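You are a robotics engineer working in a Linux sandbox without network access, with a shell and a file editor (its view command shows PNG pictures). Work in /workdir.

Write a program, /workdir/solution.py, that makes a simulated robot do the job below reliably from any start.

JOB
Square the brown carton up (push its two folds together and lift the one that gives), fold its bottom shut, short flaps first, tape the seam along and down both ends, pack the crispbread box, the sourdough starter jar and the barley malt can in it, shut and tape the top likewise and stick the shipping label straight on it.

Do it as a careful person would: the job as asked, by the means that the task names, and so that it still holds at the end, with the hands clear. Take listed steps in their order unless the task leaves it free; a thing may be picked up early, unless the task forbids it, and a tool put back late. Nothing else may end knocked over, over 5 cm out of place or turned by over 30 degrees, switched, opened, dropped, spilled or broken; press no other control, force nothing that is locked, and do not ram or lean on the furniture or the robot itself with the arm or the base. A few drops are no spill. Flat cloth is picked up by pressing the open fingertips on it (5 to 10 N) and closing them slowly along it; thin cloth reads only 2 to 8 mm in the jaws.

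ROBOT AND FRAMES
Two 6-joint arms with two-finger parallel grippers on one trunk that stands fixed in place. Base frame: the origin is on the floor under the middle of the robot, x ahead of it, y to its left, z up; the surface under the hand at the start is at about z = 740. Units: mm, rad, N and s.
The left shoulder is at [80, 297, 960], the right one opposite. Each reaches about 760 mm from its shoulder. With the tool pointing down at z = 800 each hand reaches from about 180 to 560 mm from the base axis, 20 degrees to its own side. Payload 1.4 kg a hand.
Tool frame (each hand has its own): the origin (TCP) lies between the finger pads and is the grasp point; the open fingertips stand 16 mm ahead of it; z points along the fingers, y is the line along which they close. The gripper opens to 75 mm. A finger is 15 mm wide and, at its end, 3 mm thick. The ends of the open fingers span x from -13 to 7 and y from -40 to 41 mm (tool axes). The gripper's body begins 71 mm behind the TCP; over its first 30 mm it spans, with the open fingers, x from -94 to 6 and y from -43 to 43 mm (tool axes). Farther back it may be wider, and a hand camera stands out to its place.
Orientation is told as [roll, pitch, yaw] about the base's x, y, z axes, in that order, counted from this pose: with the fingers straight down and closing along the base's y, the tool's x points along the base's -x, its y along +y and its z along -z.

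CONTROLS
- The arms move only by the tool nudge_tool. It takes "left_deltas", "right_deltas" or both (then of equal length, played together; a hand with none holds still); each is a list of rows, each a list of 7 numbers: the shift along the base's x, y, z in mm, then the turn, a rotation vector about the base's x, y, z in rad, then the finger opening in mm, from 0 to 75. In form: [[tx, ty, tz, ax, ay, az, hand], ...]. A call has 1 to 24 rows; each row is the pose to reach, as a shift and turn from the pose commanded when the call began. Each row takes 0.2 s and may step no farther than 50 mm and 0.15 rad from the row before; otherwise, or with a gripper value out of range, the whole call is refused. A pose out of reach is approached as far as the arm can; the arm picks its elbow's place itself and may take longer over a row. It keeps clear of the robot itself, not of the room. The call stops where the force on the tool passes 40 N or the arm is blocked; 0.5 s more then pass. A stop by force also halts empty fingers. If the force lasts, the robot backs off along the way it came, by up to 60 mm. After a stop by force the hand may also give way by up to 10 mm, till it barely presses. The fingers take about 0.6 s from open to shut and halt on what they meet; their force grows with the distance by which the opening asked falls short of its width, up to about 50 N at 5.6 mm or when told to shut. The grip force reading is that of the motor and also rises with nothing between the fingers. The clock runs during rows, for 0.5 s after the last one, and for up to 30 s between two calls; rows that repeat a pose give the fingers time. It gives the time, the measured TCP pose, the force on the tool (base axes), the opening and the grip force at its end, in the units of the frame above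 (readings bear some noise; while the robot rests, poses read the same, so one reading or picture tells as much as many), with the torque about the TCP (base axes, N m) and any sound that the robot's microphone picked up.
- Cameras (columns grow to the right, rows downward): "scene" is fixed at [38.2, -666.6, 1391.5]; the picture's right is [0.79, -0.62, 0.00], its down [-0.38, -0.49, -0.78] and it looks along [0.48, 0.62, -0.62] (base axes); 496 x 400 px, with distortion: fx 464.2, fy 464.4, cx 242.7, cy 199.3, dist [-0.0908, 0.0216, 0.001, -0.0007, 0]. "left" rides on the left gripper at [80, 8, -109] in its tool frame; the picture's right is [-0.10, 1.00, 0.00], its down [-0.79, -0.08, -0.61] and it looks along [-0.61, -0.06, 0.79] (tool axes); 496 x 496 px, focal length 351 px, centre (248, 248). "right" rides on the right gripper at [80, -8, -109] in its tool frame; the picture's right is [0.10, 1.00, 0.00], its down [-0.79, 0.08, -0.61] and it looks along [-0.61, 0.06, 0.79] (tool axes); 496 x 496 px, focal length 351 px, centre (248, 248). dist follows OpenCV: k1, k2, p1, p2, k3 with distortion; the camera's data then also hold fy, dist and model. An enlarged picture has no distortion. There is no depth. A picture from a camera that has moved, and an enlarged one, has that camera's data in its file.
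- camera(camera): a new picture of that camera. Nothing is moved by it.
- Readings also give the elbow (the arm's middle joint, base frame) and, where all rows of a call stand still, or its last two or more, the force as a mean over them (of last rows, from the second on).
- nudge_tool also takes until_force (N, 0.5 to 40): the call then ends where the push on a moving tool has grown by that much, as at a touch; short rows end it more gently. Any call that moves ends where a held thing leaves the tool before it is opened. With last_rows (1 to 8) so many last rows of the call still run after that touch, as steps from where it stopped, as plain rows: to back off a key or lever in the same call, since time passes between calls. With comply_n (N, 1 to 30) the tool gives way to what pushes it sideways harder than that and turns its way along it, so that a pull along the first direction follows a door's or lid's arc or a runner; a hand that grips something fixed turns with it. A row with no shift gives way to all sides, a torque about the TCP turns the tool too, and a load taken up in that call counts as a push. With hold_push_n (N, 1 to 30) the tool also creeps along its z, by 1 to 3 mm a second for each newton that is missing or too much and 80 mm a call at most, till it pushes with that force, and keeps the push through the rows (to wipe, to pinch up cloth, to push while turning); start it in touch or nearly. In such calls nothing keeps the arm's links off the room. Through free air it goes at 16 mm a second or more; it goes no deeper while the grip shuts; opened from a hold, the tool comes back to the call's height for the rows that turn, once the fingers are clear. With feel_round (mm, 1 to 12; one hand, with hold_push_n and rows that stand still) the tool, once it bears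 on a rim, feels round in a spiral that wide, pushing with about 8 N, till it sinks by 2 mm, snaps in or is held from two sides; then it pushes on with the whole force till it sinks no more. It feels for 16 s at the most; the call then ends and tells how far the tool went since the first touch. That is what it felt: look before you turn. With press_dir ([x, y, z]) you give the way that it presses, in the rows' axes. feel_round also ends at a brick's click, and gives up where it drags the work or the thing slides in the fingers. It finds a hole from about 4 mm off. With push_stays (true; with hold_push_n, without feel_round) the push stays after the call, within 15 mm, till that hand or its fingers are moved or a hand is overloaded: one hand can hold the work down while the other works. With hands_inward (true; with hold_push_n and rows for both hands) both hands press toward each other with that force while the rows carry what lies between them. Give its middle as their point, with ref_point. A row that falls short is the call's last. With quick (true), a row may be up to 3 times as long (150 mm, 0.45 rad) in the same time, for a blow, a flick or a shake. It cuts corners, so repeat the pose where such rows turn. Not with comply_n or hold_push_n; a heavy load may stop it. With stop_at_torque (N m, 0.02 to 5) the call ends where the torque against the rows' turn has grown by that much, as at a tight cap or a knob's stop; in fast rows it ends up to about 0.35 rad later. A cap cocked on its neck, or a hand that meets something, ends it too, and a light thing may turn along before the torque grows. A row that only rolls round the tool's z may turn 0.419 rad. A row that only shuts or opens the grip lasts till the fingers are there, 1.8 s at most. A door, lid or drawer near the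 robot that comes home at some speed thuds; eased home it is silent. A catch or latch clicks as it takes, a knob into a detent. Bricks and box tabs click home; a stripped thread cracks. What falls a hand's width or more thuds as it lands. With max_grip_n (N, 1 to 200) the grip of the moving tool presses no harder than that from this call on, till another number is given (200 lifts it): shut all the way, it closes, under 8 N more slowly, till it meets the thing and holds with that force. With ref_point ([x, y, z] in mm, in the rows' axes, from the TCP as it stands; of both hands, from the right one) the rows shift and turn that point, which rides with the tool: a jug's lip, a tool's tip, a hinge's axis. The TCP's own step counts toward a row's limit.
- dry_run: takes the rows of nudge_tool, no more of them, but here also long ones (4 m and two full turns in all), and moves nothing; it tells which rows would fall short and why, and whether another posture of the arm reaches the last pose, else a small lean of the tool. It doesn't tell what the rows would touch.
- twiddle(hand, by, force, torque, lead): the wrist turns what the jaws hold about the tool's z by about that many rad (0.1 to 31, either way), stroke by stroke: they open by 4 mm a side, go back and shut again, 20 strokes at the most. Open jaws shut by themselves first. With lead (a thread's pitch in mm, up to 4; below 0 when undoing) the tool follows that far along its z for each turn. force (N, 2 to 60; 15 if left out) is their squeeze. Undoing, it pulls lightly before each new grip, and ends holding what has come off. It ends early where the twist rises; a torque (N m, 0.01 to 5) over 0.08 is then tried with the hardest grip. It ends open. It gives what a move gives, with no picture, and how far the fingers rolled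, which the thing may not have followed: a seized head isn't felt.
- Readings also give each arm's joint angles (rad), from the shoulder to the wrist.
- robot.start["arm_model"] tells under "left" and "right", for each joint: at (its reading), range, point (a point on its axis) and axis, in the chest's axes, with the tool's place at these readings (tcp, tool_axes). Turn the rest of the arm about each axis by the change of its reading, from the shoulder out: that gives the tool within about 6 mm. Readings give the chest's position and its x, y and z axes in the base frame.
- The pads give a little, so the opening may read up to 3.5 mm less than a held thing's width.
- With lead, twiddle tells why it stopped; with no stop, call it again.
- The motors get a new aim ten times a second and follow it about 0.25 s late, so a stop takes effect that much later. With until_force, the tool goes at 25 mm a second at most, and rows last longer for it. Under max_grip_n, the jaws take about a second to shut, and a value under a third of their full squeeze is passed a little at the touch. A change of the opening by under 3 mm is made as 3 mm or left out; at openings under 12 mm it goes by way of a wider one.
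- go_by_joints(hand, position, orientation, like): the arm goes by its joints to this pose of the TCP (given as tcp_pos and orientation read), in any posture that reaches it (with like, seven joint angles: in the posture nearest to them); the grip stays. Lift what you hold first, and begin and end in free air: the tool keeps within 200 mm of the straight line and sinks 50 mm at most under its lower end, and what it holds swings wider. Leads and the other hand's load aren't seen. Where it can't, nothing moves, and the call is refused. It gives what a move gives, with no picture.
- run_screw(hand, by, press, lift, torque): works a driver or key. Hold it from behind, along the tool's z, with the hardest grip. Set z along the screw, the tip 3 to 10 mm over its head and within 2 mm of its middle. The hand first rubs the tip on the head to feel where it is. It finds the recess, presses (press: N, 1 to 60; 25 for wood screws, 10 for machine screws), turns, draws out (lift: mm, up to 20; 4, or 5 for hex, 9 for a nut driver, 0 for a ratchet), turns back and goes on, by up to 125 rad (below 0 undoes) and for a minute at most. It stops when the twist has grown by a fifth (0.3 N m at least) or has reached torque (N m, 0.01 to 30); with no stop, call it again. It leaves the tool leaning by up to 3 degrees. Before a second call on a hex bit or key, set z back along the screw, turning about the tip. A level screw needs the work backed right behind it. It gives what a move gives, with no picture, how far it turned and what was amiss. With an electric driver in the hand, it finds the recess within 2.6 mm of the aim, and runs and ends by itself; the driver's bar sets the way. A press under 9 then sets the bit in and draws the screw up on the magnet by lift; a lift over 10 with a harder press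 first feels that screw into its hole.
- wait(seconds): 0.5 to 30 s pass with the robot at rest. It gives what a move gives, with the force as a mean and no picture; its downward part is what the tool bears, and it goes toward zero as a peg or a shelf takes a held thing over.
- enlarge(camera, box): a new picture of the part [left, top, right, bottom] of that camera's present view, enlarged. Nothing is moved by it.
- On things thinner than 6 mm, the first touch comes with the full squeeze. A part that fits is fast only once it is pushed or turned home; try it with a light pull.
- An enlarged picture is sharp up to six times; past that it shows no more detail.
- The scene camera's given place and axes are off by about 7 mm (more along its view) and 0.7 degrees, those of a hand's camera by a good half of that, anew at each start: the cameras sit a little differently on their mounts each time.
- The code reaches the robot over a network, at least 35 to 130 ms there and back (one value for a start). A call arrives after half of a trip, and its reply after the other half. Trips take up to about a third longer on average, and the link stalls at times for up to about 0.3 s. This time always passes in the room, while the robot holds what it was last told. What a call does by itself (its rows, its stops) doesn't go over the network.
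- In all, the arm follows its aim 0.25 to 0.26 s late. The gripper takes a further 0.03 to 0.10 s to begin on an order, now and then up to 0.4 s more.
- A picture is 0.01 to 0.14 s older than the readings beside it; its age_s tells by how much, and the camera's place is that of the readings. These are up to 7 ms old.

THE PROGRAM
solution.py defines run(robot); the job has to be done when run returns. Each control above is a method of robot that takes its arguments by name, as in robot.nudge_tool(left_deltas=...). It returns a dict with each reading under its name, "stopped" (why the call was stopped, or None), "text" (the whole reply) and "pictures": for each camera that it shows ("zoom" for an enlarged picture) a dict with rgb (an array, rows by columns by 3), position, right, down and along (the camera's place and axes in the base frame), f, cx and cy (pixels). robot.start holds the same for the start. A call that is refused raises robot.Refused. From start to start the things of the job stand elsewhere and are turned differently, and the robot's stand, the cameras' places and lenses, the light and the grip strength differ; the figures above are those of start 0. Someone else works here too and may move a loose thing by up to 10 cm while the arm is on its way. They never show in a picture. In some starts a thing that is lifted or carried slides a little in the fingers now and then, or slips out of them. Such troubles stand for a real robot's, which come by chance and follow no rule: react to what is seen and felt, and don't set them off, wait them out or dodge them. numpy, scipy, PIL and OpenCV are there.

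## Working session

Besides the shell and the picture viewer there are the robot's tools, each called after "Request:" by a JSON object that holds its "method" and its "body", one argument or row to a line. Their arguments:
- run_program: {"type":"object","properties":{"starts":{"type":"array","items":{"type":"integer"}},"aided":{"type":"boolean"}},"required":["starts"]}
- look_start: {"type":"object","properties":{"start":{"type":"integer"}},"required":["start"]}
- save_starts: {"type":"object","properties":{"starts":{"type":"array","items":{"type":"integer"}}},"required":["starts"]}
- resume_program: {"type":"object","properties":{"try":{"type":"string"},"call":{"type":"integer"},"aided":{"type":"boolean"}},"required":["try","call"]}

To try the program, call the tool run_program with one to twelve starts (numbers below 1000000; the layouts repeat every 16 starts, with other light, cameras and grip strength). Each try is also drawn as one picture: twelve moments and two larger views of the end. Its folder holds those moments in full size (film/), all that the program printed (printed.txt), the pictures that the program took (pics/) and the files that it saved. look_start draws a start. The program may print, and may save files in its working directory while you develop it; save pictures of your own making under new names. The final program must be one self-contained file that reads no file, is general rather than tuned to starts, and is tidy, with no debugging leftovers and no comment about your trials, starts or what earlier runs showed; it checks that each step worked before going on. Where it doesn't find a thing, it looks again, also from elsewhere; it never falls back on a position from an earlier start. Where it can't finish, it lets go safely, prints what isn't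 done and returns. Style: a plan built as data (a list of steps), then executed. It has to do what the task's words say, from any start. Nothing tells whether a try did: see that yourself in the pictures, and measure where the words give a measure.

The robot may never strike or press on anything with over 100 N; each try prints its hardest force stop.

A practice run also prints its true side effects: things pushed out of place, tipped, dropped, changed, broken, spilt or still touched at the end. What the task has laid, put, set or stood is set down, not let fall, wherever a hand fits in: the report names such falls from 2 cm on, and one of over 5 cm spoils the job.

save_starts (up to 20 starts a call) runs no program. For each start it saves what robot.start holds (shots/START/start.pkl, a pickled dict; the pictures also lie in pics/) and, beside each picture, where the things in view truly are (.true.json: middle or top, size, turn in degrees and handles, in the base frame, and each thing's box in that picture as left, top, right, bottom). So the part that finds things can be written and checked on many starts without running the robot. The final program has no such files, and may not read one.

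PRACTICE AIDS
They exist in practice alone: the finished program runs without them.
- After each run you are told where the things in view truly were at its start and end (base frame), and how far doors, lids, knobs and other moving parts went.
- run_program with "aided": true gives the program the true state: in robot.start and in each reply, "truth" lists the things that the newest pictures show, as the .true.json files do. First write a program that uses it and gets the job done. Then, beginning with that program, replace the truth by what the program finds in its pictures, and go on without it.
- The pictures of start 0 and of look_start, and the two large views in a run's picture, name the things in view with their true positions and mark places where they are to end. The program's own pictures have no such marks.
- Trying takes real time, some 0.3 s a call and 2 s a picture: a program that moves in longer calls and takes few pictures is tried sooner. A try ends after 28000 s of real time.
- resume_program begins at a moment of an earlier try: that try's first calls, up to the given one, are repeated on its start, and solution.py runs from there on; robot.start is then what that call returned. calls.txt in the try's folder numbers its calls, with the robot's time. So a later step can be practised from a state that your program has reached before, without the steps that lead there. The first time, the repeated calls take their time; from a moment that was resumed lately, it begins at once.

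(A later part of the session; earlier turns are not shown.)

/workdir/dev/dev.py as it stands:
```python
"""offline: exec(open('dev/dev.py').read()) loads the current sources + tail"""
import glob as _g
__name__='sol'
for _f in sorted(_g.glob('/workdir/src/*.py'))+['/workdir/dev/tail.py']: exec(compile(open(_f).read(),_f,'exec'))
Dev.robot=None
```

Request:
{"method": "run_program", "body": {
  "starts": [0,5],
  "aided": true
}}

```text
start 0: the program ran to its end; ended at 403 s after 238 calls; force stops 0; side effects: pk carton back bottom is still touched; picture: runs/085_start0/film.png
truly, at the start (base frame, mm): brown carton middle [512.0, 151.0, 742.0], turned -87.0 degrees; crispbread box middle [314.0, 205.0, 773.0], turned -85.0 degrees; brown carton inside top [468.0, 148.0, 818.0], turned -87.0 degrees; sourdough starter jar middle [312.0, -244.0, 776.0], turned -141.0 degrees; barley malt can middle [451.0, -431.0, 775.0], turned -88.0 degrees; shipping label middle [594.0, 367.0, 815.0], turned -102.0 degrees; brown carton left bottom flap middle [426.0, 182.0, 748.0], turned to 0.0 degrees (shut 90.0, open 0.0); brown carton front bottom flap middle [423.0, 146.0, 742.0], turned to 0.0 degrees (shut 90.0, open 0.0); brown carton right bottom flap middle [436.0, -38.0, 744.0], turned to -0.0 degrees (shut 90.0, open 0.0); brown carton back bottom flap middle [431.0, -3.0, 751.0], turned to 0.0 degrees (shut 90.0, open 0.0); brown carton left wall middle [510.0, 186.0, 748.0], turned to 2.0 degrees (shut 90.0, open 0.0); brown carton right wall middle [521.0, -34.0, 744.0], turned to 2.0 degrees (shut 90.0, open 0.0); brown carton back wall middle [519.0, 1.0, 751.0], turned to 178.0 degrees (shut 90.0, open 0.0); brown carton left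 top flap middle [595.0, 190.0, 748.0], turned to 0.0 degrees (shut 90.0, open 0.0); label feeder middle [619.0, 362.0, 777.0], turned -102.0 degrees; brown carton right top flap middle [606.0, -30.0, 744.0], turned to -0.0 degrees (shut 90.0, open 0.0)
truly, at the end (base frame, mm): brown carton middle [418.0, 102.0, 866.0], turned -148.0 degrees; crispbread box middle [334.0, 368.0, 773.0], turned 13.0 degrees; brown carton inside top [458.0, 37.0, 911.0], turned -148.0 degrees; sourdough starter jar middle [307.0, -433.0, 776.0], turned -138.0 degrees; barley malt can middle [451.0, -431.0, 775.0], turned -88.0 degrees; shipping label middle [594.0, 367.0, 815.0], turned -102.0 degrees; brown carton back bottom flap middle [473.0, 1.0, 917.0], turned to 90.4 degrees (shut 90.0, open 0.0); brown carton right bottom flap middle [394.0, -5.0, 911.0], turned to 93.8 degrees (shut 90.0, open 0.0); brown carton front bottom flap middle [418.0, 101.0, 955.0], turned to 1.4 degrees (shut 90.0, open 0.0); brown carton back wall middle [494.0, -31.0, 866.0], turned to 92.6 degrees (shut 90.0, open 0.0); brown carton right wall middle [361.0, -24.0, 866.0], turned to 87.4 degrees (shut 90.0, open 0.0); brown carton left bottom flap middle [517.0, 76.0, 910.0], turned to 94.3 degrees (shut 90.0, open 0.0); brown carton back top flap middle [493.0, -31.0, 778.0], turned to 1.4 degrees (shut 90.0, open 0.0); brown carton left wall middle [551.0, 95.0, 866.0], turned to 87.4 degrees (shut 90.0, open 0.0); brown carton right top flap middle [361.0, -24.0, 782.0], turned to 0.1 degrees (shut 90.0, open 0.0); brown carton front top flap middle [418.0, 102.0, 778.0], turned to 0.1 degrees (shut 90.0, open 0.0)
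truly, parts that move: brown carton left bottom flap turns from 90 (shut) to 0 (open) degrees: 0 at the start, 0 to 172 on the way, 94.3 at the end; brown carton front bottom flap turns from 90 (shut) to 0 (open) degrees: 0 at the start, -1.5 to 5 on the way, 1.4 at the end; brown carton right bottom flap turns from 90 (shut) to 0 (open) degrees: -0 at the start, -0 to 172 on the way, 93.8 at the end; brown carton back bottom flap turns from 90 (shut) to 0 (open) degrees: 0 at the start, -1.5 to 90.4 on the way, 90.4 at the end; brown carton left wall turns from 90 (shut) to 0 (open) degrees: 2 at the start, 2 to 130.9 on the way, 87.4 at the end; brown carton right wall turns from 90 (shut) to 0 (open) degrees: 2 at the start, 2 to 130.9 on the way, 87.4 at the end; brown carton back wall turns from 90 (shut) to 0 (open) degrees: 178 at the start, 49.1 to 178 on the way, 92.6 at the end; brown carton left top flap turns from 90 (shut) to 0 (open) degrees: 0 at the start, 0 to 2.8 on the way, 1.2 at the end

start 5: the program ran to its end; ended at 379 s after 219 calls; force stops 2, the hardest at 45 N; side effects: pk carton right is still touched; picture: runs/085_start5/film.png
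truly, at the start (base frame, mm): brown carton middle [413.0, 90.0, 742.0], turned -86.0 degrees; crispbread box middle [372.0, 318.0, 773.0], turned 81.0 degrees; brown carton inside top [368.0, 87.0, 818.0], turned -86.0 degrees; sourdough starter jar middle [368.0, -205.0, 776.0], turned 147.0 degrees; barley malt can middle [381.0, -303.0, 775.0], turned 63.0 degrees; shipping label middle [495.0, 415.0, 815.0], turned -67.0 degrees; brown carton back bottom flap middle [336.0, -66.0, 751.0], turned to 0.0 degrees (shut 90.0, open 0.0); brown carton right bottom flap middle [343.0, -101.0, 744.0], turned to -0.0 degrees (shut 90.0, open 0.0); brown carton back wall middle [425.0, -59.0, 751.0], turned to 178.0 degrees (shut 90.0, open 0.0); brown carton right wall middle [427.0, -94.0, 744.0], turned to 2.0 degrees (shut 90.0, open 0.0); brown carton left bottom flap middle [326.0, 119.0, 748.0], turned to 0.0 degrees (shut 90.0, open 0.0); brown carton right top flap middle [512.0, -88.0, 744.0], turned to -0.0 degrees (shut 90.0, open 0.0); brown carton back top flap middle [513.0, -52.0, 751.0], turned to 0.0 degrees (shut 90.0, open 0.0); brown carton front bottom flap middle [324.0, 83.0, 742.0], turned to 0.0 degrees (shut 90.0, open 0.0); brown carton left wall middle [410.0, 125.0, 748.0], turned to 2.0 degrees (shut 90.0, open 0.0); brown carton left top flap middle [495.0, 132.0, 748.0], turned to 0.0 degrees (shut 90.0, open 0.0)
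truly, at the end (base frame, mm): brown carton middle [366.0, -30.0, 742.0], turned -116.0 degrees; sourdough starter jar middle [399.0, -332.0, 776.0], turned 111.0 degrees; barley malt can middle [332.0, -333.0, 775.0], turned 63.0 degrees; brown carton left bottom flap middle [337.0, 101.0, 819.0], turned to 1.3 degrees (shut 90.0, open 0.0); brown carton left wall middle [413.0, 64.0, 819.0], turned to 85.3 degrees (shut 90.0, open 0.0); brown carton right wall middle [314.0, -136.0, 818.0], turned to 85.3 degrees (shut 90.0, open 0.0); brown carton right bottom flap middle [238.0, -98.0, 818.0], turned to -0.0 degrees (shut 90.0, open 0.0); brown carton right top flap middle [390.0, -174.0, 818.0], turned to -0.0 degrees (shut 90.0, open 0.0); brown carton back wall middle [361.0, -41.0, 895.0], turned to 94.7 degrees (shut 90.0, open 0.0); brown carton back bottom flap middle [281.0, -2.0, 895.0], turned to 0.3 degrees (shut 90.0, open 0.0); brown carton left top flap middle [489.0, 26.0, 819.0], turned to 1.2 degrees (shut 90.0, open 0.0); brown carton front bottom flap middle [287.0, 9.0, 742.0], turned to 0.9 degrees (shut 90.0, open 0.0); brown carton back top flap middle [440.0, -81.0, 895.0], turned to 0.0 degrees (shut 90.0, open 0.0); label feeder middle [519.0, 425.0, 777.0], turned -67.0 degrees; carton leaflet middle [762.0, 106.0, 873.0], turned -93.0 degrees; red tape gun middle [610.0, -268.0, 769.0], turned -10.0 degrees
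truly, parts that move: brown carton back bottom flap turns from 90 (shut) to 0 (open) degrees: 0 at the start, 0 to 0.3 on the way, 0.3 at the end; brown carton right bottom flap turns from 90 (shut) to 0 (open) degrees: -0 at the start, -0 to -0 on the way, -0 at the end; brown carton back wall turns from 90 (shut) to 0 (open) degrees: 178 at the start, 56.7 to 178 on the way, 94.7 at the end; brown carton right wall turns from 90 (shut) to 0 (open) degrees: 2 at the start, 2 to 123.3 on the way, 85.3 at the end; brown carton left bottom flap turns from 90 (shut) to 0 (open) degrees: 0 at the start, 0 to 1.3 on the way, 1.3 at the end; brown carton right top flap turns from 90 (shut) to 0 (open) degrees: -0 at the start, -0 to -0 on the way, -0 at the end; brown carton back top flap turns from 90 (shut) to 0 (open) degrees: 0 at the start, 0 to 0 on the way, 0 at the end; brown carton front bottom flap turns from 90 (shut) to 0 (open) degrees: 0 at the start, 0 to 0.9 on the way, 0.9 at the end
```

```bash
cd /workdir; W=230 dev/sum 085_start0 | cut -c1-250
```

```text
==0 c0 t0 r0 find the things
==1 c29 t33 r71 clear a place for the carton
[32] sourdough starter jar [312 -246 776] yaw -0 | err [0 -2 0] yaw -141 m=0.93 moved 1
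[43] sourdough starter jar [308 -436 776] yaw -0 | err [1 -3 0] yaw -138 m=0.95 moved 12
[46] crispbread box [312 203 773] yaw 95 | err [-1 -1 0] yaw -85 m=0.74 moved 3
[57] crispbread box [332 366 773] yaw -166 | err [-2 -1 0] yaw 13 m=0.99 moved 3
==2 c57 t85 r136 lay the carton ready
[61] carton [513 76 746] yaw -86 err [-2 0 -0] 0.2deg fold 2  m=1.00 moved 1
[66] carton [512 75 746] yaw -87 err [-2 -0 -0] 0.2deg fold 2  m=1.00 moved 1
[75] carton [453 32 746] yaw -89 err [-2 0 -0] 0.2deg fold 2  m=1.00 moved 4
==3 c75 t112 r172 square the carton up
[80] carton [453 31 746] yaw -89 err [-3 -0 -0] 0.2deg fold 2  m=0.97 moved 1
[96] carton [454 112 815] yaw -90 err [-2 0 0] 0.4deg fold 74  m=0.85 moved 13
TROUBLE 3 Trouble('the carton is not square') square_up:1673
== recover after call 96
[104] carton [454 112 815] yaw -90 err [-2 0 0] 0.5deg fold 74  m=0.84 moved 0
==2 c104 t168 r251 lay the carton ready
[108] carton [454 112 815] yaw -90 err [-2 0 0] 0.5deg fold 74  m=0.84 moved 0
==3 c108 t172 r260 square the carton up
[113] carton [454 111 815] yaw -89 err [-2 -0 0] 0.7deg fold 74  m=0.95 moved 1
[121] carton [453 110 818] yaw -89 err [-2 -0 0] 0.1deg fold 87  m=0.82 moved 17
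==4 c121 t206 r318 stand the carton bottom up
[127] carton [453 109 818] yaw -89 err [-2 -0 0] 0.3deg fold 87  m=0.82 moved 1
[134] carton [434 3 865] yaw -81 err [-1 0 -0] 0.2deg fold 80  m=0.82 moved 21
==5 c134 t237 r374 fold the short bottom flaps
[139] carton [434 3 865] yaw -81 err [-1 0 -0] 0.4deg fold 80  m=0.84 moved 0
[147] carton [431 9 865] yaw -85 err [-0 0 -0] 0.3deg fold 87 lb=102 rb=103 m=0.89 moved 7
==6 c147 t262 r414 fold the long bottom flaps
[152] carton [431 9 865] yaw -85 err [-1 0 -0] 0.4deg fold 87 lb=102 rb=103 m=0.98 moved 0
[158] carton [450 33 865] yaw -147 err [-2 0 -0] 0.5deg fold 87 lb=95 rb=94 m=0.91 moved 1
[163] carton [450 33 865] yaw -147 err [-2 0 -0] 0.3deg fold 87 lb=95 rb=94 m=0.92 moved 0
  [168] >> stopped in row 3 (right hand): the arm was blocked (hand on something outside); the commanded pose is now the measured one
TROUBLE 6 Trouble('stopped in row 3 (right hand): the arm was blocked (hand on something outside)') run:469 < run_stages:2484 < fold_second_long_flap:1884 < fold_long_flaps:1909
== recover after call 168
[178] carton [443 23 865] yaw -151 err [-1 1 -0] 0.4deg fold 87 bb=52 lb=94 rb=94 m=0.97 moved 12
==6 c178 t315 r503 fold the long bottom flaps
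[183] carton [443 23 865] yaw -151 err [-1 1 -0] 0.3deg fold 87 bb=52 lb=94 rb=94 m=0.94 moved 1
  [188] >> stopped in row 2 (right hand): the arm was blocked (hand on something outside); the commanded pose is now the measured one
TROUBLE 6 Trouble('stopped in row 2 (right hand): the arm was blocked (hand on something outside)') run:469 < run_stages:2484 < fold_second_long_flap:1884 < fold_long_flaps:1909
== recover after call 188
[198] carton [438 16 865] yaw -152 err [-1 2 -0] 0.1deg fold 87 bb=53 lb=94 rb=94 m=0.93 moved 8
==6 c198 t343 r552 fold the long bottom flaps
[203] carton [438 15 865] yaw -152 err [-1 0 -0] 0.4deg fold 87 bb=53 lb=94 rb=94 m=0.95 moved 1
  [208] >> stopped in row 2 (right hand): the arm was blocked (hand on something outside); the commanded pose is now the measured one
TROUBLE 6 Trouble('stopped in row 2 (right hand): the arm was blocked (hand on something outside)') run:469 < run_stages:2484 < fold_second_long_flap:1884 < fold_long_flaps:1909
== recover after call 208
[218] carton [431 8 865] yaw -153 err [-1 1 -0] 0.6deg fold 87 bb=53 lb=94 rb=94 m=0.93 moved 10
==6 c218 t370 r594 fold the long bottom flaps
[223] carton [430 8 865] yaw -153 err [-2 0 -0] 0.4deg fold 87 bb=53 lb=94 rb=94 m=0.96 moved 1
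[228] carton [454 38 865] yaw -147 err [-2 1 -0] 0.3deg fold 87 bb=53 lb=94 rb=94 m=0.95 moved 6
[233] carton [453 37 865] yaw -147 err [-2 0 -0] 0.5deg fold 87 bb=53 lb=94 rb=94 m=0.98 moved 1
  [238] >> stopped in row 2 (right hand): the arm was blocked (hand on something outside); the commanded pose is now the measured one
TROUBLE 6 Trouble('stopped in row 2 (right hand): the arm was blocked (hand on something outside)') run:469 < run_stages:2484 < fold_second_long_flap:1884 < fold_long_flaps:1909
==99 c238 t403 r645 END FAILED
```

```bash
cd /workdir; W=230 dev/sum 085_start5 | cut -c1-250
```

```text
==0 c0 t0 r0 find the things
TROUBLE 0 Trouble('the label feeder is not to be seen') survey:1390
== recover after call 25
==0 c29 t46 r73 find the things
==1 c58 t79 r149 clear a place for the carton
[61] crispbread box [369 317 773] yaw 80 | err [-2 -0 0] yaw 81 m=0.83 moved 1
[71] crispbread box [319 369 773] yaw 17 | err [-2 1 0] yaw 15 m=0.55 moved 5
[74] barley malt can [382 -300 775] yaw 0 | err [1 2 0] yaw 63 m=0.89 moved 1
[86] barley malt can [332 -331 775] yaw 0 | err [0 1 0] yaw 63 m=0.88 moved 4
[90] sourdough starter jar [316 -262 776] yaw 0 | err [-0 1 0] yaw 150 m=0.98 moved 78
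[93] sourdough starter jar [316 -262 776] yaw -0 | err [-0 0 0] yaw 150 m=0.99 moved 1
[106] sourdough starter jar [399 -330 776] yaw -40 | err [0 1 0] yaw 111 m=0.81 moved 8
==2 c106 t172 r250 lay the carton ready
[110] carton [417 16 746] yaw -85 err [-1 1 -0] 0.2deg fold 2  m=0.99 moved 0
[115] carton [417 17 746] yaw -85 err [-1 1 -0] 0.4deg fold 2  m=0.97 moved 0
[123] carton [451 28 746] yaw -90 err [-1 1 -0] 0.2deg fold 2  m=1.00 moved 3
==3 c123 t196 r281 square the carton up
[128] carton [451 28 746] yaw -90 err [-1 1 -0] 0.2deg fold 2  m=0.98 moved 1
[144] carton [453 73 818] yaw -87 err [-1 1 -0] 0.1deg fold 84  m=0.89 moved 24
==4 c144 t242 r372 stand the carton bottom up
[149] carton [452 72 818] yaw -87 err [-1 0 -0] 0.1deg fold 84  m=0.89 moved 1
  [150] >> heard: thud
[156] carton [384 -10 817] yaw -109 err [-1 1 0] 0.2deg fold 83  m=0.86 moved 86
TROUBLE 4 Trouble('the carton has not gone over') tumble:1732
== recover after call 156
[164] carton [385 -10 817] yaw -109 err [-0 1 0] 0.2deg fold 83  m=0.85 moved 1
==3 c164 t281 r430 square the carton up
==4 c164 t281 r430 stand the carton bottom up
  [166] >> right hand out of reach, approached as far as the arm can: row 21 (row 21: the arm would meet the robot's body; short by 9 mm and 0.07 rad)
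  [167] >> right hand out of reach, approached as far as the arm can: row 1 (row 1: the arm would meet the robot's body; short by 8 mm and 0.07 rad)
  [168] >> right hand out of reach, approached as far as the arm can: row 1 (row 1: the arm would meet the robot's body; short by 17 mm and 0.14 rad)
  [169] >> right hand out of reach, approached as far as the arm can: row 1 (row 1: the arm would meet the robot's body; short by 17 mm and 0.14 rad)
[172] carton [387 -2 818] yaw -109 err [-0 1 0] 0.3deg fold 89  m=0.80 moved 8
  [173] >> right hand out of reach, approached as far as the arm can: row 1 (row 1: the arm would meet the robot's body; short by 5 mm and 0.07 rad)
  [174] >> right hand out of reach, approached as far as the arm can: row 1 (row 1: the arm would meet the robot's body; short by 10 mm and 0.07 rad)
  [175] >> right hand out of reach, approached as far as the arm can: row 1 (row 1: the arm would meet the robot's body; short by 15 mm and 0.07 rad)
  [176] >> right hand out of reach, approached as far as the arm can: row 1 (row 1: the arm would meet the robot's body; short by 20 mm and 0.087 rad)
  [177] >> right hand out of reach, approached as far as the arm can: row 1 (row 1: the arm would meet the robot's body; short by 25 mm and 0.105 rad)
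  [178] >> right hand out of reach, approached as far as the arm can: row 1 (row 1: the arm would meet the robot's body; short by 29 mm and 0.105 rad)
[185] carton [364 -43 818] yaw -112 err [-0 1 -0] 0.1deg fold 84  m=0.88 moved 111
TROUBLE 4 Trouble('the carton has not gone over') tumble:1732
== recover after call 185
[193] carton [364 -43 818] yaw -112 err [-0 1 -0] 0.3deg fold 84  m=0.83 moved 0
==3 c193 t329 r512 square the carton up
==4 c193 t329 r512 stand the carton bottom up
  !! right room -0.04 q 0.56 -0.55 3.09 -0.31 1.69 0.66
[198] carton [364 -42 818] yaw -112 err [-0 0 -0] 0.0deg fold 84  m=0.86 moved 0
  !! right room -0.04 q 0.59 -0.46 3.09 -0.40 1.71 0.68
  [199] >> right hand out of reach, approached as far as the arm can: row 2 (row 2: the arm would meet the robot's body; short by 4 mm and 0 rad)
  !! right room -0.02 q 0.65 -0.26 3.08 -0.57 1.76 0.71
  [200] >> right hand out of reach, approached as far as the arm can: row 1 (row 1: the arm would meet the robot's body; short by 13 mm and 0 rad)
  !! right room -0.01 q 0.66 -0.24 3.06 -0.58 1.77 0.72
  [201] >> right hand out of reach, approached as far as the arm can: row 1 (row 1: the arm would meet the robot's body; short by 19 mm and 0.035 rad)
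  [202] >> right hand out of reach, approached as far as the arm can: row 1 (row 1: the arm would meet the robot's body; short by 25 mm and 0.052 rad)
  [202] >> stopped in row 2 (right hand): the force on the tool passed its limit at 43 N (the readings are from after the stop) (hand on the robot's body); the commanded pose is now
TROUBLE 4 Trouble("stopped in row 2 (right hand): the force on the tool passed its limit at 43 N (the readings are from after the stop) (hand on the robot's bod run:469 < run_stages:2484 < tumble:1728
== recover after call 202
[213] carton [360 -45 818] yaw -114 err [-0 1 -0] 0.3deg fold 84  m=0.84 moved 4
==3 c213 t364 r570 square the carton up
==4 c213 t364 r570 stand the carton bottom up
  !! right room -0.05 q 0.63 -0.61 3.10 -0.25 1.77 0.72
[218] carton [360 -44 818] yaw -114 err [-0 1 -0] 0.5deg fold 84  m=0.83 moved 1
  !! right room -0.05 q 0.66 -0.50 3.10 -0.35 1.79 0.74
  [219] >> right hand out of reach, approached as far as the arm can: row 3 (row 3: the arm would meet the robot's body; short by 8 mm and 0 rad)
  [219] >> stopped in row 4 (right hand): the force on the tool passed its limit at 45 N (the readings are from after the stop) (hand on the robot's body); the commanded pose is now
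TROUBLE 4 Trouble("stopped in row 4 (right hand): the force on the tool passed its limit at 45 N (the readings are from after the stop) (hand on the robot's bod run:469 < run_stages:2484 < tumble:1728
==99 c219 t378 r588 END FAILED
```

```bash
cd /workdir; cat src/20_arms.py
```

```text
# ---------------------------------------------------------------- moving the arms

STIFFNESS = vec(80, 80, 80, 10, 10, 10)
FRICTION = vec(6.5, 11, 17.5, 21.5, 19.5, 15.5) / 1000
LOAD_FRICTION = vec(0, 1.7, 0, 0, 0, 0) / 1000
SAG = vec(0, 0.55, 0.45, 0, 0, 0) / 1000
FLEX = vec(0, 0.8, 0.6, 5, 9, 9) / 1000
PLAY = vec(3, 0.8, 0.6, 2.1, 3, 2.5) / 1000
NO_FORCE = np.zeros(3)
# Unknown errors. For each arm: six joint zeros, its foot's shift and turn, its camera's shift and turn.
ERROR_SLOT = {'left': slice(0, 18), 'right': slice(18, 36), 'scene': slice(36, 42)}
ERROR_SIZE = np.r_[2 * [0.015, 0.015, 0.015, 0.05, 0.035, 0.04, 2, 2, 2, 0.004, 0.004, 0.001,
                        3, 3, 3, 0.006, 0.006, 0.006], 5, 5, 5, 0.008, 0.008, 0.008]


def first_errors():
    """The errors to start from and their covariance; the joint zeros cancel at the middle of the work space."""
    errors, mixing = np.zeros(len(ERROR_SIZE)), np.eye(len(ERROR_SIZE))
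    for hand in HANDS:
        at = ERROR_SLOT[hand].start
        errors[at + 8], errors[at + 10] = -3.0, -0.015
        middle = joints_for(hand, Pose((375, 250 * SIDE[hand], 900), DOWN))[0]
        mixing[at + 6:at + 9, at:at + 6] = -jacobian(hand, middle)[:3]
    return errors, mixing @ np.diag(ERROR_SIZE ** 2) @ mixing.T


def displaced(pose, error):
    return Pose(pose.p + error[:3], from_rotvec(error[3:]) @ pose.R)


def footing(hand, errors):
    """How the whole arm is displaced."""
    return displaced(Pose(FOOT[hand]), errors[ERROR_SLOT[hand]][6:12]) * Pose(-FOOT[hand])


def true_tool(hand, q, errors):
    return footing(hand, errors) * tool_at(hand, q + errors[ERROR_SLOT[hand]][:6])


class Trouble(Exception):
    """A step has not worked."""


class Way:
    """A pose that a hand passes, with its finger gap there and the force that it gives at the tool point `at`."""

    def __init__(self, pose, gap=None, force=NO_FORCE, at=TIP, pace=35.0, rest=0):
        self.pose, self.gap, self.force, self.at, self.pace, self.rest = pose, gap, force, at, pace, rest

    def toward(self, other, share, gap):
        weights = vec((1 - share) * norm(self.force), share * norm(other.force)) + 1e-9
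        return Way(self.pose.toward(other.pose, share), gap, self.force + share * (other.force - self.force),
                   weights @ [self.at, other.at] / weights.sum())


class Load:
    """What a hand carries: its weight, its middle of mass and balls that cover it, in tool axes."""

    def __init__(self, weight=0.0, middle=NO_FORCE, balls=()):
        self.weight, self.middle, self.balls = weight, middle, np.reshape(balls, (-1, 4))


class Arms:
    """Moves both hands to true poses, allowing for the joints' errors, friction and give."""

    def __init__(self, robot):
        self.robot = robot
        self.reply = robot.start
        self.errors, self.doubt = first_errors()
        self.load = {hand: Load() for hand in HANDS}
        self.gap = {hand: float(np.clip(self.reply[hand + '_finger_gap'], 0, 75)) for hand in HANDS}
        self.sent, self.goal, self.drag, self.trim = {}, {}, {}, {}
        self.adrift = set()
        self.heard = ''
        for hand in HANDS:
            self.take_stock(hand)

    def take_stock(self, hand):
        """The hand is commanded to where it is."""
        self.sent[hand] = self.reading(hand)
        self.drag[hand], self.trim[hand] = np.zeros(6), np.zeros(6)
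        self.goal[hand] = Way(self.sent[hand])
        self.goal[hand] = Way(self.pose(hand))

    def call(self, control, **arguments):
        reply = getattr(self.robot, control)(**arguments)
        if 'left_tcp_pos' in reply:
            self.reply = reply
        if control not in ('camera', 'enlarge'):
            self.heard += ' '.join(re.findall(r'heard: (.*)', reply['text'])) + ' '
        return reply

    def reading(self, hand):
        angles = Rotation.from_euler('xyz', self.reply[hand + '_orientation'])
        return Pose(self.reply[hand + '_tcp_pos'], angles.as_matrix() @ DOWN)

    def opening(self, hand):
        return self.reply[hand + '_finger_gap']

    def force(self, hand):
        return np.array(self.reply[hand + '_wrist_force'], float)

    def effort(self, hand, q, way):
        """Joint torques for the load and the push."""
        load = self.load[hand]
        return joint_torques(hand, q, load.weight * Z, load.middle) + joint_torques(hand, q, way.force, way.at)

    def give(self, hand, way):
        """How far the command has to lie beyond the pose for the load and the push."""
        q = joints_for(hand, way.pose)[0]
        return jacobian(hand, q)[:3] @ (self.effort(hand, q, way) / STIFFNESS)

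    def bent_joints(self, hand):
        """The joint angles as read, with the links' bend but without the zeros' errors."""
        q = joints_for(hand, self.reading(hand))[0]
        return q - FLEX * (own_weight(hand, q) + self.effort(hand, q, self.goal[hand])) - PLAY * self.drag[hand]

    def pose(self, hand):
        return true_tool(hand, self.bent_joints(hand), self.errors)

    def joints(self, hand, pose):
        return joints_for(hand, footing(hand, self.errors).inv() * pose)

    def tip(self, hand):
        return self.pose(hand)(TIP)

    def aim(self, hand):
        return self.goal[hand].pose

    def miss(self, hand):
        return norm(self.tip(hand) - self.aim(hand)(TIP))

    def on_tool(self, hand, gap=None):
        gap = max(self.gap[hand], self.opening(hand)) if gap is None else gap
        return np.vstack([hand_balls(hand, gap), self.load[hand].balls])

    def command_for(self, hand, q, way, drag):
        effort, weight = self.effort(hand, q, way), own_weight(hand, q)
        q = (q - self.errors[ERROR_SLOT[hand]][:6] + self.trim[hand] + FLEX * (weight + effort) + SAG * weight
             + effort / STIFFNESS + drag * (FRICTION + LOAD_FRICTION * np.abs(weight + effort) + PLAY))
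        return np.clip(q, JOINT_RANGE[:, 0] + 0.01, JOINT_RANGE[:, 1] - 0.01)

    def spread(self, stages):
        """Cuts stages (each a dict of hand: Way) into short steps."""
        last, gaps, steps = dict(self.goal), dict(self.gap), []
        for stage in stages:
            count = 1
            for hand, way in stage.items():
                shift, angle = last[hand].pose.gap_to(way.pose)
                push = norm(self.give(hand, way) - self.give(hand, Way(way.pose, None, last[hand].force, last[hand].at)))
                count = max(count, math.ceil(max(shift / way.pace, angle / min(0.13, 0.04 + way.pace / 400), push / 22) - 0.01))
                gaps[hand] = gaps[hand] if way.gap is None else way.gap
            for i in range(count + max(way.rest for way in stage.values())):
                share = min(1.0, (i + 1) / count)
                steps.append({hand: last[hand].toward(way, share, gaps[hand]) for hand, way in stage.items()})
            last.update(stage)
        return steps

    def first_of(self, steps):
        """As many steps as one call takes: a push that grows much within a call would count as a blocked arm."""
        before = {hand: self.give(hand, self.goal[hand]) for hand in HANDS}
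        for count, step in enumerate(steps[1:24], 1):
            if any(norm(self.give(hand, way) - before[hand]) > 45 for hand, way in step.items()):
                return steps[:count]
        return steps[:24]

    def rows_for(self, steps):
        """For each row and each hand that it moves: the pose to command, the Way and the joints' drag."""
        sent, drag, rows = dict(self.sent), dict(self.drag), []
        joints = {hand: self.joints(hand, self.aim(hand))[0] for hand in HANDS}
        for number, step in enumerate(steps):
            wanted, count = {}, 1
            for hand, way in step.items():
                q, room = self.joints(hand, way.pose)
                if room < -0.2:
                    raise Trouble(f'the {hand} hand cannot reach {way.pose.p.round()}')
                drag[hand] = np.clip(drag[hand] + (q - joints[hand]) / 0.002, -1, 1)
                joints[hand] = q
                wanted[hand] = tool_at(hand, self.command_for(hand, q, way, drag[hand]))
                shift, angle = sent[hand].gap_to(wanted[hand])
                count = max(count, math.ceil(max(shift / 49, angle / 0.147)))
            rows += [(number, {hand: (sent[hand].toward(wanted[hand], (i + 1) / count), step[hand], drag[hand])
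                               for hand in step}) for i in range(count)]
            sent.update(wanted)
        return rows

    def deltas(self, hand, rows):
        """The hand's rows for the robot, and its state after each of them."""
        sent, way = self.sent[hand], self.goal[hand]
        states = [(sent, Way(way.pose, self.gap[hand], way.force, way.at), self.drag[hand])]
        for _, row in rows:
            states.append(row.get(hand, states[-1]))
        return [[*map(float, pose.p - sent.p), *map(float, rotvec(pose.R @ sent.R.T)), float(way.gap)]
                for pose, way, _ in states[1:]], states

    def run(self, *stages):
        """Takes the hands through the stages. It goes on when the robot stops for card that leaves the fingers."""
        steps, shortfalls = self.spread(stages), 0
        while steps:
            rows = self.rows_for(self.first_of(steps))
            while len(rows) > 24:
                rows = [row for row in rows if row[0] < rows[24][0]] or rows[:24]
            moves = {hand: self.deltas(hand, rows) for hand in HANDS if any(hand in row for _, row in rows)}
            reply = self.call('nudge_tool', **{hand + '_deltas': move[0] for hand, move in moves.items()})
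            short = {hand: (int(row), float(by)) for hand, row, by in
                     re.findall(r'(\w+) hand out of reach.*?row (\d+).*?short by ([\d.]+)', reply['text'])}
            last = [int(row) for row in re.findall(r'row (\d+)', reply['stopped'] or '')]
            last = min(last + [row for row, _ in short.values()] + [len(rows)])
            for hand, (_, states) in moves.items():
                self.sent[hand], self.goal[hand], self.drag[hand] = states[last]
                self.gap[hand] = self.goal[hand].gap
                if reply['stopped']:
                    self.take_stock(hand)
                elif hand in short:
                    step = states[last - 1][0].gap_to(self.sent[hand])[0]
                    self.sent[hand] = self.sent[hand].toward(states[last - 1][0], short[hand][1] / max(step, short[hand][1], 1))
                    self.adrift.add(hand)
            laden = any(self.load[hand].weight and f'{hand} hand' in (reply['stopped'] or '') for hand in moves)
            if reply['stopped'] and (laden or 'left the tool' not in reply['stopped']):
                self.adrift.update(moves)
                raise Trouble(reply['stopped'].split(';')[0])
            shortfalls += bool(short)
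            if shortfalls > 6:
                raise Trouble('the arms cannot go that way')
            steps = steps[rows[last - 1][0] + 1:]

    def grip(self, hands, gap, width=0.0):
        """Sets the fingers, and waits till they are there, have met something that wide or stand still."""
        for _ in range(4):
            before = {hand: self.opening(hand) for hand in hands}
            self.run({hand: Way(way.pose, gap, way.force, way.at, rest=2) for hand, way in self.goal.items() if hand in hands})
            if all(abs(self.opening(hand) - gap) < width + 2 or abs(self.opening(hand) - before[hand]) < 0.5 for hand in hands):
                break

    def ease_off(self):
        """Ends all pushes, and draws the hands a little away from where they work."""
        for hand in HANDS:
            pose, along = self.pose(hand), self.pose(hand).R[:, 2]
            self.run({hand: Way(pose, pace=15, rest=1)})
            if self.load[hand].balls.size:
                shifts = [100 * Z, 50 * Z]
            else:
                shifts = [35 * Z - 60 * along, -60 * along, 40 * Z, -25 * along]
                if self.opening(hand) > self.gap[hand] + 1.5:
                    self.grip([hand], min(75.0, self.opening(hand) + 35))
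            reachable = [pose.shifted(shift) for shift in shifts if joints_for(hand, pose.shifted(shift))[1] > 0.03]
            self.run(*[{hand: Way(away, pace=12)} for away in reachable[:1]])

    def settle(self, *hands):
        """In free air: takes out the error that the joints' friction has left."""
        for _ in range(2):
            hands = [hand for hand in hands if self.miss(hand) > 2]
            for hand in hands:
                miss = self.joints(hand, self.aim(hand))[0] - self.joints(hand, self.pose(hand))[0]
                miss = np.where(np.abs(miss) > 0.0025, miss, 0).clip(-0.02, 0.02)
                self.trim[hand] = self.trim[hand] + np.where(miss * self.drag[hand] < 0, miss / 2, miss)
                self.drag[hand] = np.where(miss, np.sign(miss), self.drag[hand])
            if hands:
                self.run({hand: Way(self.aim(hand), rest=1) for hand in hands})

    def regain(self):
        """In free air: makes sure again of the commanded pose after rows that fell short."""
        for hand in sorted(self.adrift):
            self.take_stock(hand)
            pose = self.sent[hand]
            try:
                self.call('go_by_joints', hand=hand, position=list(map(float, pose.p)),
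                          orientation=list(map(float, Rotation.from_matrix(pose.R @ DOWN).as_euler('xyz'))),
                          like=list(map(float, self.reply[hand + '_joint angles'])))
            except self.robot.Refused:
                continue
            self.adrift.discard(hand)


# ---------------------------------------------------------------- free ways through the room

BODY = [(Pose((45, 0, 780)), vec(115, 425, 88)), (Pose((30, 0, 880)), vec(70, 400, 25))] \
    + [(Pose(FOOT[hand]), vec(62, 62, 60)) for hand in HANDS]
HOME = {hand: Pose((235, 325 * SIDE[hand], 965), down(-12 * SIDE[hand], 3)) for hand in HANDS}


def block(pose, low, high):
    """A box as its middle's pose and its half sizes."""
    return pose * Pose((vec(*low) + high) / 2), (vec(*high) - low) / 2


def off_block(middles, radii, pose, half):
    out = np.abs(pose.inv()(middles)) - half
    return (np.linalg.norm(np.maximum(out, 0), axis=-1) + np.minimum(out.max(-1), 0) - radii).min(-1)


def off_balls(middles, radii, others, other_radii):
    apart = np.linalg.norm(middles[..., :, None, :] - others[..., None, :, :], axis=-1)
    return (apart - radii[:, None] - other_radii).min((-1, -2))


def joint_line(stations):
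    """Joint angles in small steps through the stations."""
    line = [stations[0]]
    for start, end in zip(stations, stations[1:]):
        count = max(1, math.ceil(np.max(np.abs(end - start) / vec(0.07, 0.07, 0.07, 0.1, 0.1, 0.12))))
        line += [start + (end - start) * (i + 1) / count for i in range(count)]
    return np.array(line)


class Router:
    """Finds ways for the hands that keep clear of the blocks, the robot's body and each other."""

    MARGIN = 22.0
    ARM_MARGIN = 18.0

    def __init__(self, arms, blocks):
        self.arms, self.blocks = arms, blocks

    def clearance(self, hand, q, other=None, gap=None):
        """Free distance (mm) at joint angles q; `other` are the other arm's."""
        on_tool = self.arms.on_tool(hand, gap)
        middles, radii = arm_balls(hand, q, on_tool)
        n = len(on_tool)
        free = [off_block(middles, radii, *b) for b in self.blocks]
        free += [off_block(middles[..., :n, :], radii[:n], *b) for b in BODY]
        free.append(off_balls(middles[..., :n, :], radii[:n], middles[..., n:n + 7, :], radii[n:n + 7]))
        if other is not None:
            others = arm_balls(OTHER[hand], other, self.arms.on_tool(OTHER[hand]))
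            free.append(off_balls(middles, radii, *others) - self.ARM_MARGIN)
        return np.min(free, 0)

    def between(self, joints):
        """Free distance (mm) between the two arms at these joint angles."""
        return off_balls(*[part for hand, q in joints.items() for part in arm_balls(hand, q, self.arms.on_tool(hand))])

    def shortfall(self, hand, line, other):
        """By how much a line comes nearer to things than the margin, or than its own ends do."""
        free = self.clearance(hand, line, other)
        tips = arm_chain(hand, line)[2]
        wanted = np.full(len(line), self.MARGIN)
        for end in (0, -1):
            wanted = np.minimum(wanted, free[end] - 2 + 0.2 * np.linalg.norm(tips - tips[end], axis=1))
        return float(np.max(wanted - free))

    def line(self, hand, start, end, other=None):
        def raised(q, height):
            pose = tool_at(hand, q)
            for shift in (height * Z, height * Z - 0.3 * height * pose.R[:, 2], -height * pose.R[:, 2]):
                lifted, room = joints_for(hand, pose.shifted(shift))
                if room > 0.03:
                    return lifted
            return np.clip(q - vec(0, height / 400, 0, 0, 0, 0), *JOINT_RANGE.T)

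        firsts = [[]] + [[raised(start, height)] for height in (50, 110, 180)]
        lasts = [[]] + [[raised(end, height)] for height in (50, 110, 180)]
        dice = np.random.default_rng(0)
        middles = [[], [joints_for(hand, HOME[hand])[0]]]
        middles += [[np.clip((start + end) / 2 - vec(0, 0.2, 0, 0, 0, 0) + dice.normal(0, 0.35, 6),
                             JOINT_RANGE[:, 0] + 0.1, JOINT_RANGE[:, 1] - 0.1)] for _ in range(25)]
        lines = sorted((joint_line([start] + a + b + c + [end]) for a in firsts for b in middles for c in lasts),
                       key=len)
        best = None
        for line in lines:
            short = self.shortfall(hand, line, other)
            if best is None or short < best[0]:
                best = short, line
            if short <= 0:
                break
        return best

    def stages(self, targets, pace):
        """Stages that bring the hands to their target poses: together if that is safe, else in turn."""
        starts = {hand: joints_for(hand, self.arms.aim(hand))[0] for hand in HANDS}
        ends = {hand: joints_for(hand, pose)[0] for hand, pose in targets.items()}
        for hand, pose in targets.items():
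            if joints_for(hand, pose)[1] < -0.1:
                raise Trouble(f'the {hand} hand cannot reach {pose.p.round()}')
        plans = []
        if len(targets) == 2:
            lines = {hand: self.line(hand, starts[hand], ends[hand])[1] for hand in HANDS}
            shares = np.linspace(0, 1, max(len(line) for line in lines.values()))
            lines = {hand: np.column_stack([np.interp(shares, np.linspace(0, 1, len(line)), q) for q in line.T])
                     for hand, line in lines.items()}
            plans.append((max(self.shortfall(hand, lines[hand], lines[OTHER[hand]]) for hand in HANDS),
                          [{hand: lines[hand][i] for hand in HANDS} for i in range(1, len(shares))]))
        for order in itertools.permutations(targets):
            if not plans or min(short for short, _ in plans) > 0:
                now, worst, plan = dict(starts), -math.inf, []
                for hand in order:
                    if plan:
                        worst = max(worst, min(self.between(starts), self.between(ends), 40.0) - self.between(now))
                    short, line = self.line(hand, starts[hand], ends[hand], now[OTHER[hand]])
                    now[hand], worst, plan = ends[hand], max(worst, short), plan + [{hand: q} for q in line[1:]]
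                plans.append((worst, plan))
        short, plan = min(plans, key=lambda p: p[0])
        if short > self.MARGIN:
            raise Trouble('there is no free way for the hands')
        return [{hand: Way(tool_at(hand, q), pace=pace) for hand, q in step.items()} for step in plan]
```

```bash
cd /workdir; grep -n -A12 '^== step 6 after call 147' runs/085_start0/log.txt | cut -c1-220 | head -5; sed -n '/\[163\] see/,/== recover after call 168/p' runs/085_start0/log.txt | cut -c1-260; echo; sed -n '/== step 4 after call 144/,/== recover after call 156/p' runs/085_start5/log.txt | cut -c1-260; sed -n 148,152p runs/085_start5/calls.txt | cut -c1-300
```

```text
97:== step 6 after call 147 clock 262.7 real 414 fold the long bottom flaps
98-[149]  r tip=[410.0 -113.7 1012.2] e=[-1.7 -0.5 1.1] eR=[-0.1 0.1 0.1] F=[4.5 1.2 0.8] gap=49.9
99-[152] see carton [431.1 9.6 865.7] yaw -85.1 fold 87 flaps [[-1, 92, -2, 92], [0, 0, 0, 0]] | err [-1.2 0.3 -0.3] 0.4deg fold 87 lb=102 rb=103 m=0.98 moved 0
100-[158] see carton [450.9 33.8 865.7] yaw -147.6 fold 87 flaps [[-1, 92, -2, 92], [0, 0, 0, 0]] | err [-2.5 0.9 -0.3] 0.5deg fold 87 lb=95 rb=94 m=0.91 moved 1
101-[159]  l tip=[381.0 130.1 1010.3] e=[0.1 -0.1 -0.7] eR=[0.3 0.1 -0.2] F=[-3.8 2.4 -3.3] gap=0.0
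[163] see carton [450.8 33.5 865.7] yaw -147.7 fold 87 flaps [[-1, 92, -2, 92], [0, 0, 0, 0]] | err [-2.5 0.6 -0.3] 0.3deg fold 87 lb=95 rb=94 m=0.92 moved 0
[166]  l tip=[386.2 100.2 955.6] e=[3.4 -0.9 4.0] eR=[-0.4 -1.1 0.3] F=[2.5 -2.8 0.7] gap=0.0
[166]  r tip=[444.3 -4.4 925.6] e=[3.4 -0.3 5.1] eR=[0.4 -0.8 -0.1] F=[-1.0 0.6 15.6] gap=0.0
  [168] >> stopped in row 3 (right hand): the arm was blocked (hand on something outside); the commanded pose is now the measured one
[168]  l tip=[384.5 98.7 977.1] e=[0.0 0.0 0.0] eR=[0.0 0.0 0.0] F=[-0.3 0.8 0.4] gap=0.0
[168]  r tip=[445.5 -4.2 924.5] e=[0.0 0.0 0.0] eR=[0.0 0.0 0.0] F=[0.4 -1.1 3.0] gap=0.0
TROUBLE 6 Trouble('stopped in row 3 (right hand): the arm was blocked (hand on something outside)') run:469 < run_stages:2484 < fold_second_long_flap:1884 < fold_long_flaps:1909
[168]  true [451.7 30.2 866.0] ex[-87 -50   0] ey[   0    0 -100] yaw -150.1 fold 87 bbf=90 lbf=94 rbf=94
Could not fold the long bottom flaps: stopped in row 3 (right hand): the arm was blocked (hand on something outside).
== recover after call 168

== step 4 after call 144 clock 242.7 real 372 stand the carton bottom up
[145]  l tip=[389.0 163.8 983.3] e=[-1.2 -0.6 1.4] eR=[0.3 -0.3 -0.1] F=[4.5 -1.8 2.5] gap=0.0
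[145]  r tip=[402.4 -12.7 964.4] e=[-0.4 -2.0 0.8] eR=[-0.2 -0.3 -0.2] F=[5.8 2.6 1.5] gap=0.0
[149] see carton [452.9 72.4 818.0] yaw -87.8 fold 83 flaps [[0, 0, 0, 0], [0, 0, 0, 0]] | err [-1.7 0.0 -0.8] 0.1deg fold 84  m=0.89 moved 1
  [150] >> heard: thud
[152]  l tip=[454.9 145.7 911.5] e=[-0.2 -2.5 2.6] eR=[-1.2 0.0 0.2] F=[-0.1 0.0 -2.8] gap=0.0
[152]  r tip=[455.0 -146.0 913.6] e=[-0.1 2.2 4.7] eR=[1.1 -0.3 -0.3] F=[-0.1 0.3 -3.0] gap=0.0
[156] see carton [384.7 -10.6 817.9] yaw -109.1 fold 83 flaps [[0, 0, 0, 0], [0, 0, 0, 0]] | err [-1.4 1.6 0.1] 0.2deg fold 83  m=0.86 moved 86
TROUBLE 4 Trouble('the carton has not gone over') tumble:1732
[156]  true [386.1 -12.1 817.8] ex[-33 -94   0] ey[ 94 -33   0] yaw -109.3 fold 83 
Could not stand the carton bottom up: the carton has not gone over.
== recover after call 156
148 250.8 s camera
149 250.9 s enlarge
150 256.6 s nudge_tool
151 262.1 s nudge_tool
152 263.0 s nudge_tool
```

```bash
cd /workdir; cat dev/chk.py | head -60; grep -l "was blocked" runs/*/log.txt runs/*/printed.txt 2>/dev/null | head -30
```

```text
"""offline helpers: fake bench and stage checks"""
exec(open('/workdir/dev/dev.py').read())
class FakeRobot:
    start = pickle.load(open('/workdir/shots/4/start.pkl', 'rb'))
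def fake(edge=300):
    b = Bench(FakeRobot()); b.edge = edge; b.ends = (-450, 450); b.site = vec(450, 0, TABLE); return b
def upside(psi, x=450, y=0, flaps=None):
    c = Carton().posed(Pose((x, y, 866), turn(Z, psi) @ np.column_stack([X, -Z, Y])), 90)
    if flaps is not None: c.flaps[BOTTOM] = flaps
    return c
def upright(psi, x=450, y=0, flaps=None):
    c = Carton(); c.flaps[BOTTOM] = 90
    if flaps is not None: c.flaps[TOP] = flaps
    return c.posed(Pose((x, y, 794), turn(Z, psi) @ np.column_stack([X, Z, -Y])), 90)
def parts(b, hand, way, carton=None, other=None):
    q, room = joints_for(hand, way.pose); gap = way.gap if way.gap is not None else b.arms.gap[hand]
    on = b.arms.on_tool(hand, gap); m, r = arm_balls(hand, q, on); n = len(on)
    keep = np.ones(len(r), bool); keep[[0, 1, 6, 7]] = False
    c = min(off_block(m[keep], r[keep], *k) for k in carton.blocks()) if carton else 99
    room_b = min(off_block(m, r, *k) for k in b.blocks(['carton']))
    body = min(min(off_block(m[:n], r[:n], *k) for k in BODY), off_balls(m[:n], r[:n], m[n:n + 7], r[n:n + 7]))
    arm = 99 if other is None else off_balls(m, r, *arm_balls(OTHER[hand], joints_for(OTHER[hand], other.pose)[0], b.arms.on_tool(OTHER[hand], other.gap or 0)))
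    return room, c, room_b, body, arm, q
def check(b, stages, cartons=None):
    last = {}
    for i, s in enumerate(stages):
        last.update(s); c = cartons[i] if isinstance(cartons, list) else cartons; out = []
        for h, w in s.items():
            p = parts(b, h, w, c, last.get(OTHER[h])); out.append('%s %s room %.2f box %.0f env %.0f body %.0f arm %.0f' % (h[0], w.pose(TIP).round().astype(int), *p[:5]))
        print(i, ' | '.join(out))
def scores(b, hand, poses, carton, gap=0, blocks=None):
    """vectorised: room, box, env, body for many poses"""
    qr = [joints_for(hand, p) for p in poses]; q = np.array([a for a, _ in qr]); room = np.array([r for _, r in qr])
    on = b.arms.on_tool(hand, gap); m, r = arm_balls(hand, q, on); n = len(on)
    keep = np.ones(len(r), bool); keep[[0, 6]] = False
    box = np.min([off_block(m[:, keep], r[keep], *k) for k in carton.blocks()], 0) if carton else 99 + 0 * room
    env = np.min([off_block(m, r, *k) for k in b.blocks(['carton'])], 0)
    body = np.minimum(np.min([off_block(m[:, :n], r[:n], *k) for k in BODY], 0), off_balls(m[:, :n], r[:n], m[:, n:n + 7], r[n:n + 7]))
    return np.column_stack([room, box, env, body])
def best_axes(b, hand, stations, grid, gap=0, local=TIP, top=5, wb=3.0):
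    """stations: (point, rotation applied to R0, carton)"""
    Rs = [down(*g) for g in grid]; S = None
    for point, Q, c in stations:
        s = scores(b, hand, [placed(point, Q @ R, local) for R in Rs], c, gap); S = s if S is None else np.minimum(S, s)
    val = np.min([S[:, 0] * 100, S[:, 1] * wb + 10, S[:, 2], S[:, 3] - 10], 0)
    return [(round(val[i]), tuple(grid[i]), S[i].round(2).tolist()) for i in np.argsort(-val)[:top]]
def state(run, k):
    Dev.robot = FakeRobot()
    b, Dev.n, Dev.truth = undump(glob.glob(f'/workdir/runs/{run}*/step{k}.pkl')[0]); refresh(b); return b
def cmd_sep(b, stages):
    """separation of the arms at the commanded poses"""
    last = {}; out = []
    for s in stages:
        last.update(s)
        if len(last) < 2: continue
        B = []
        for h in HANDS:
            w = last[h]; q = b.arms.command_for(h, b.arms.joints(h, w.pose)[0], w, np.zeros(6)); B += list(arm_balls(h, q, b.arms.on_tool(h, w.gap or 0)))
        out.append(int(off_balls(*B)))
    return out
runs/041_start10/log.txt
runs/041_start4/log.txt
runs/042_start4/log.txt
runs/053_start4/log.txt
runs/083_start2/log.txt
runs/085_start0/log.txt
```

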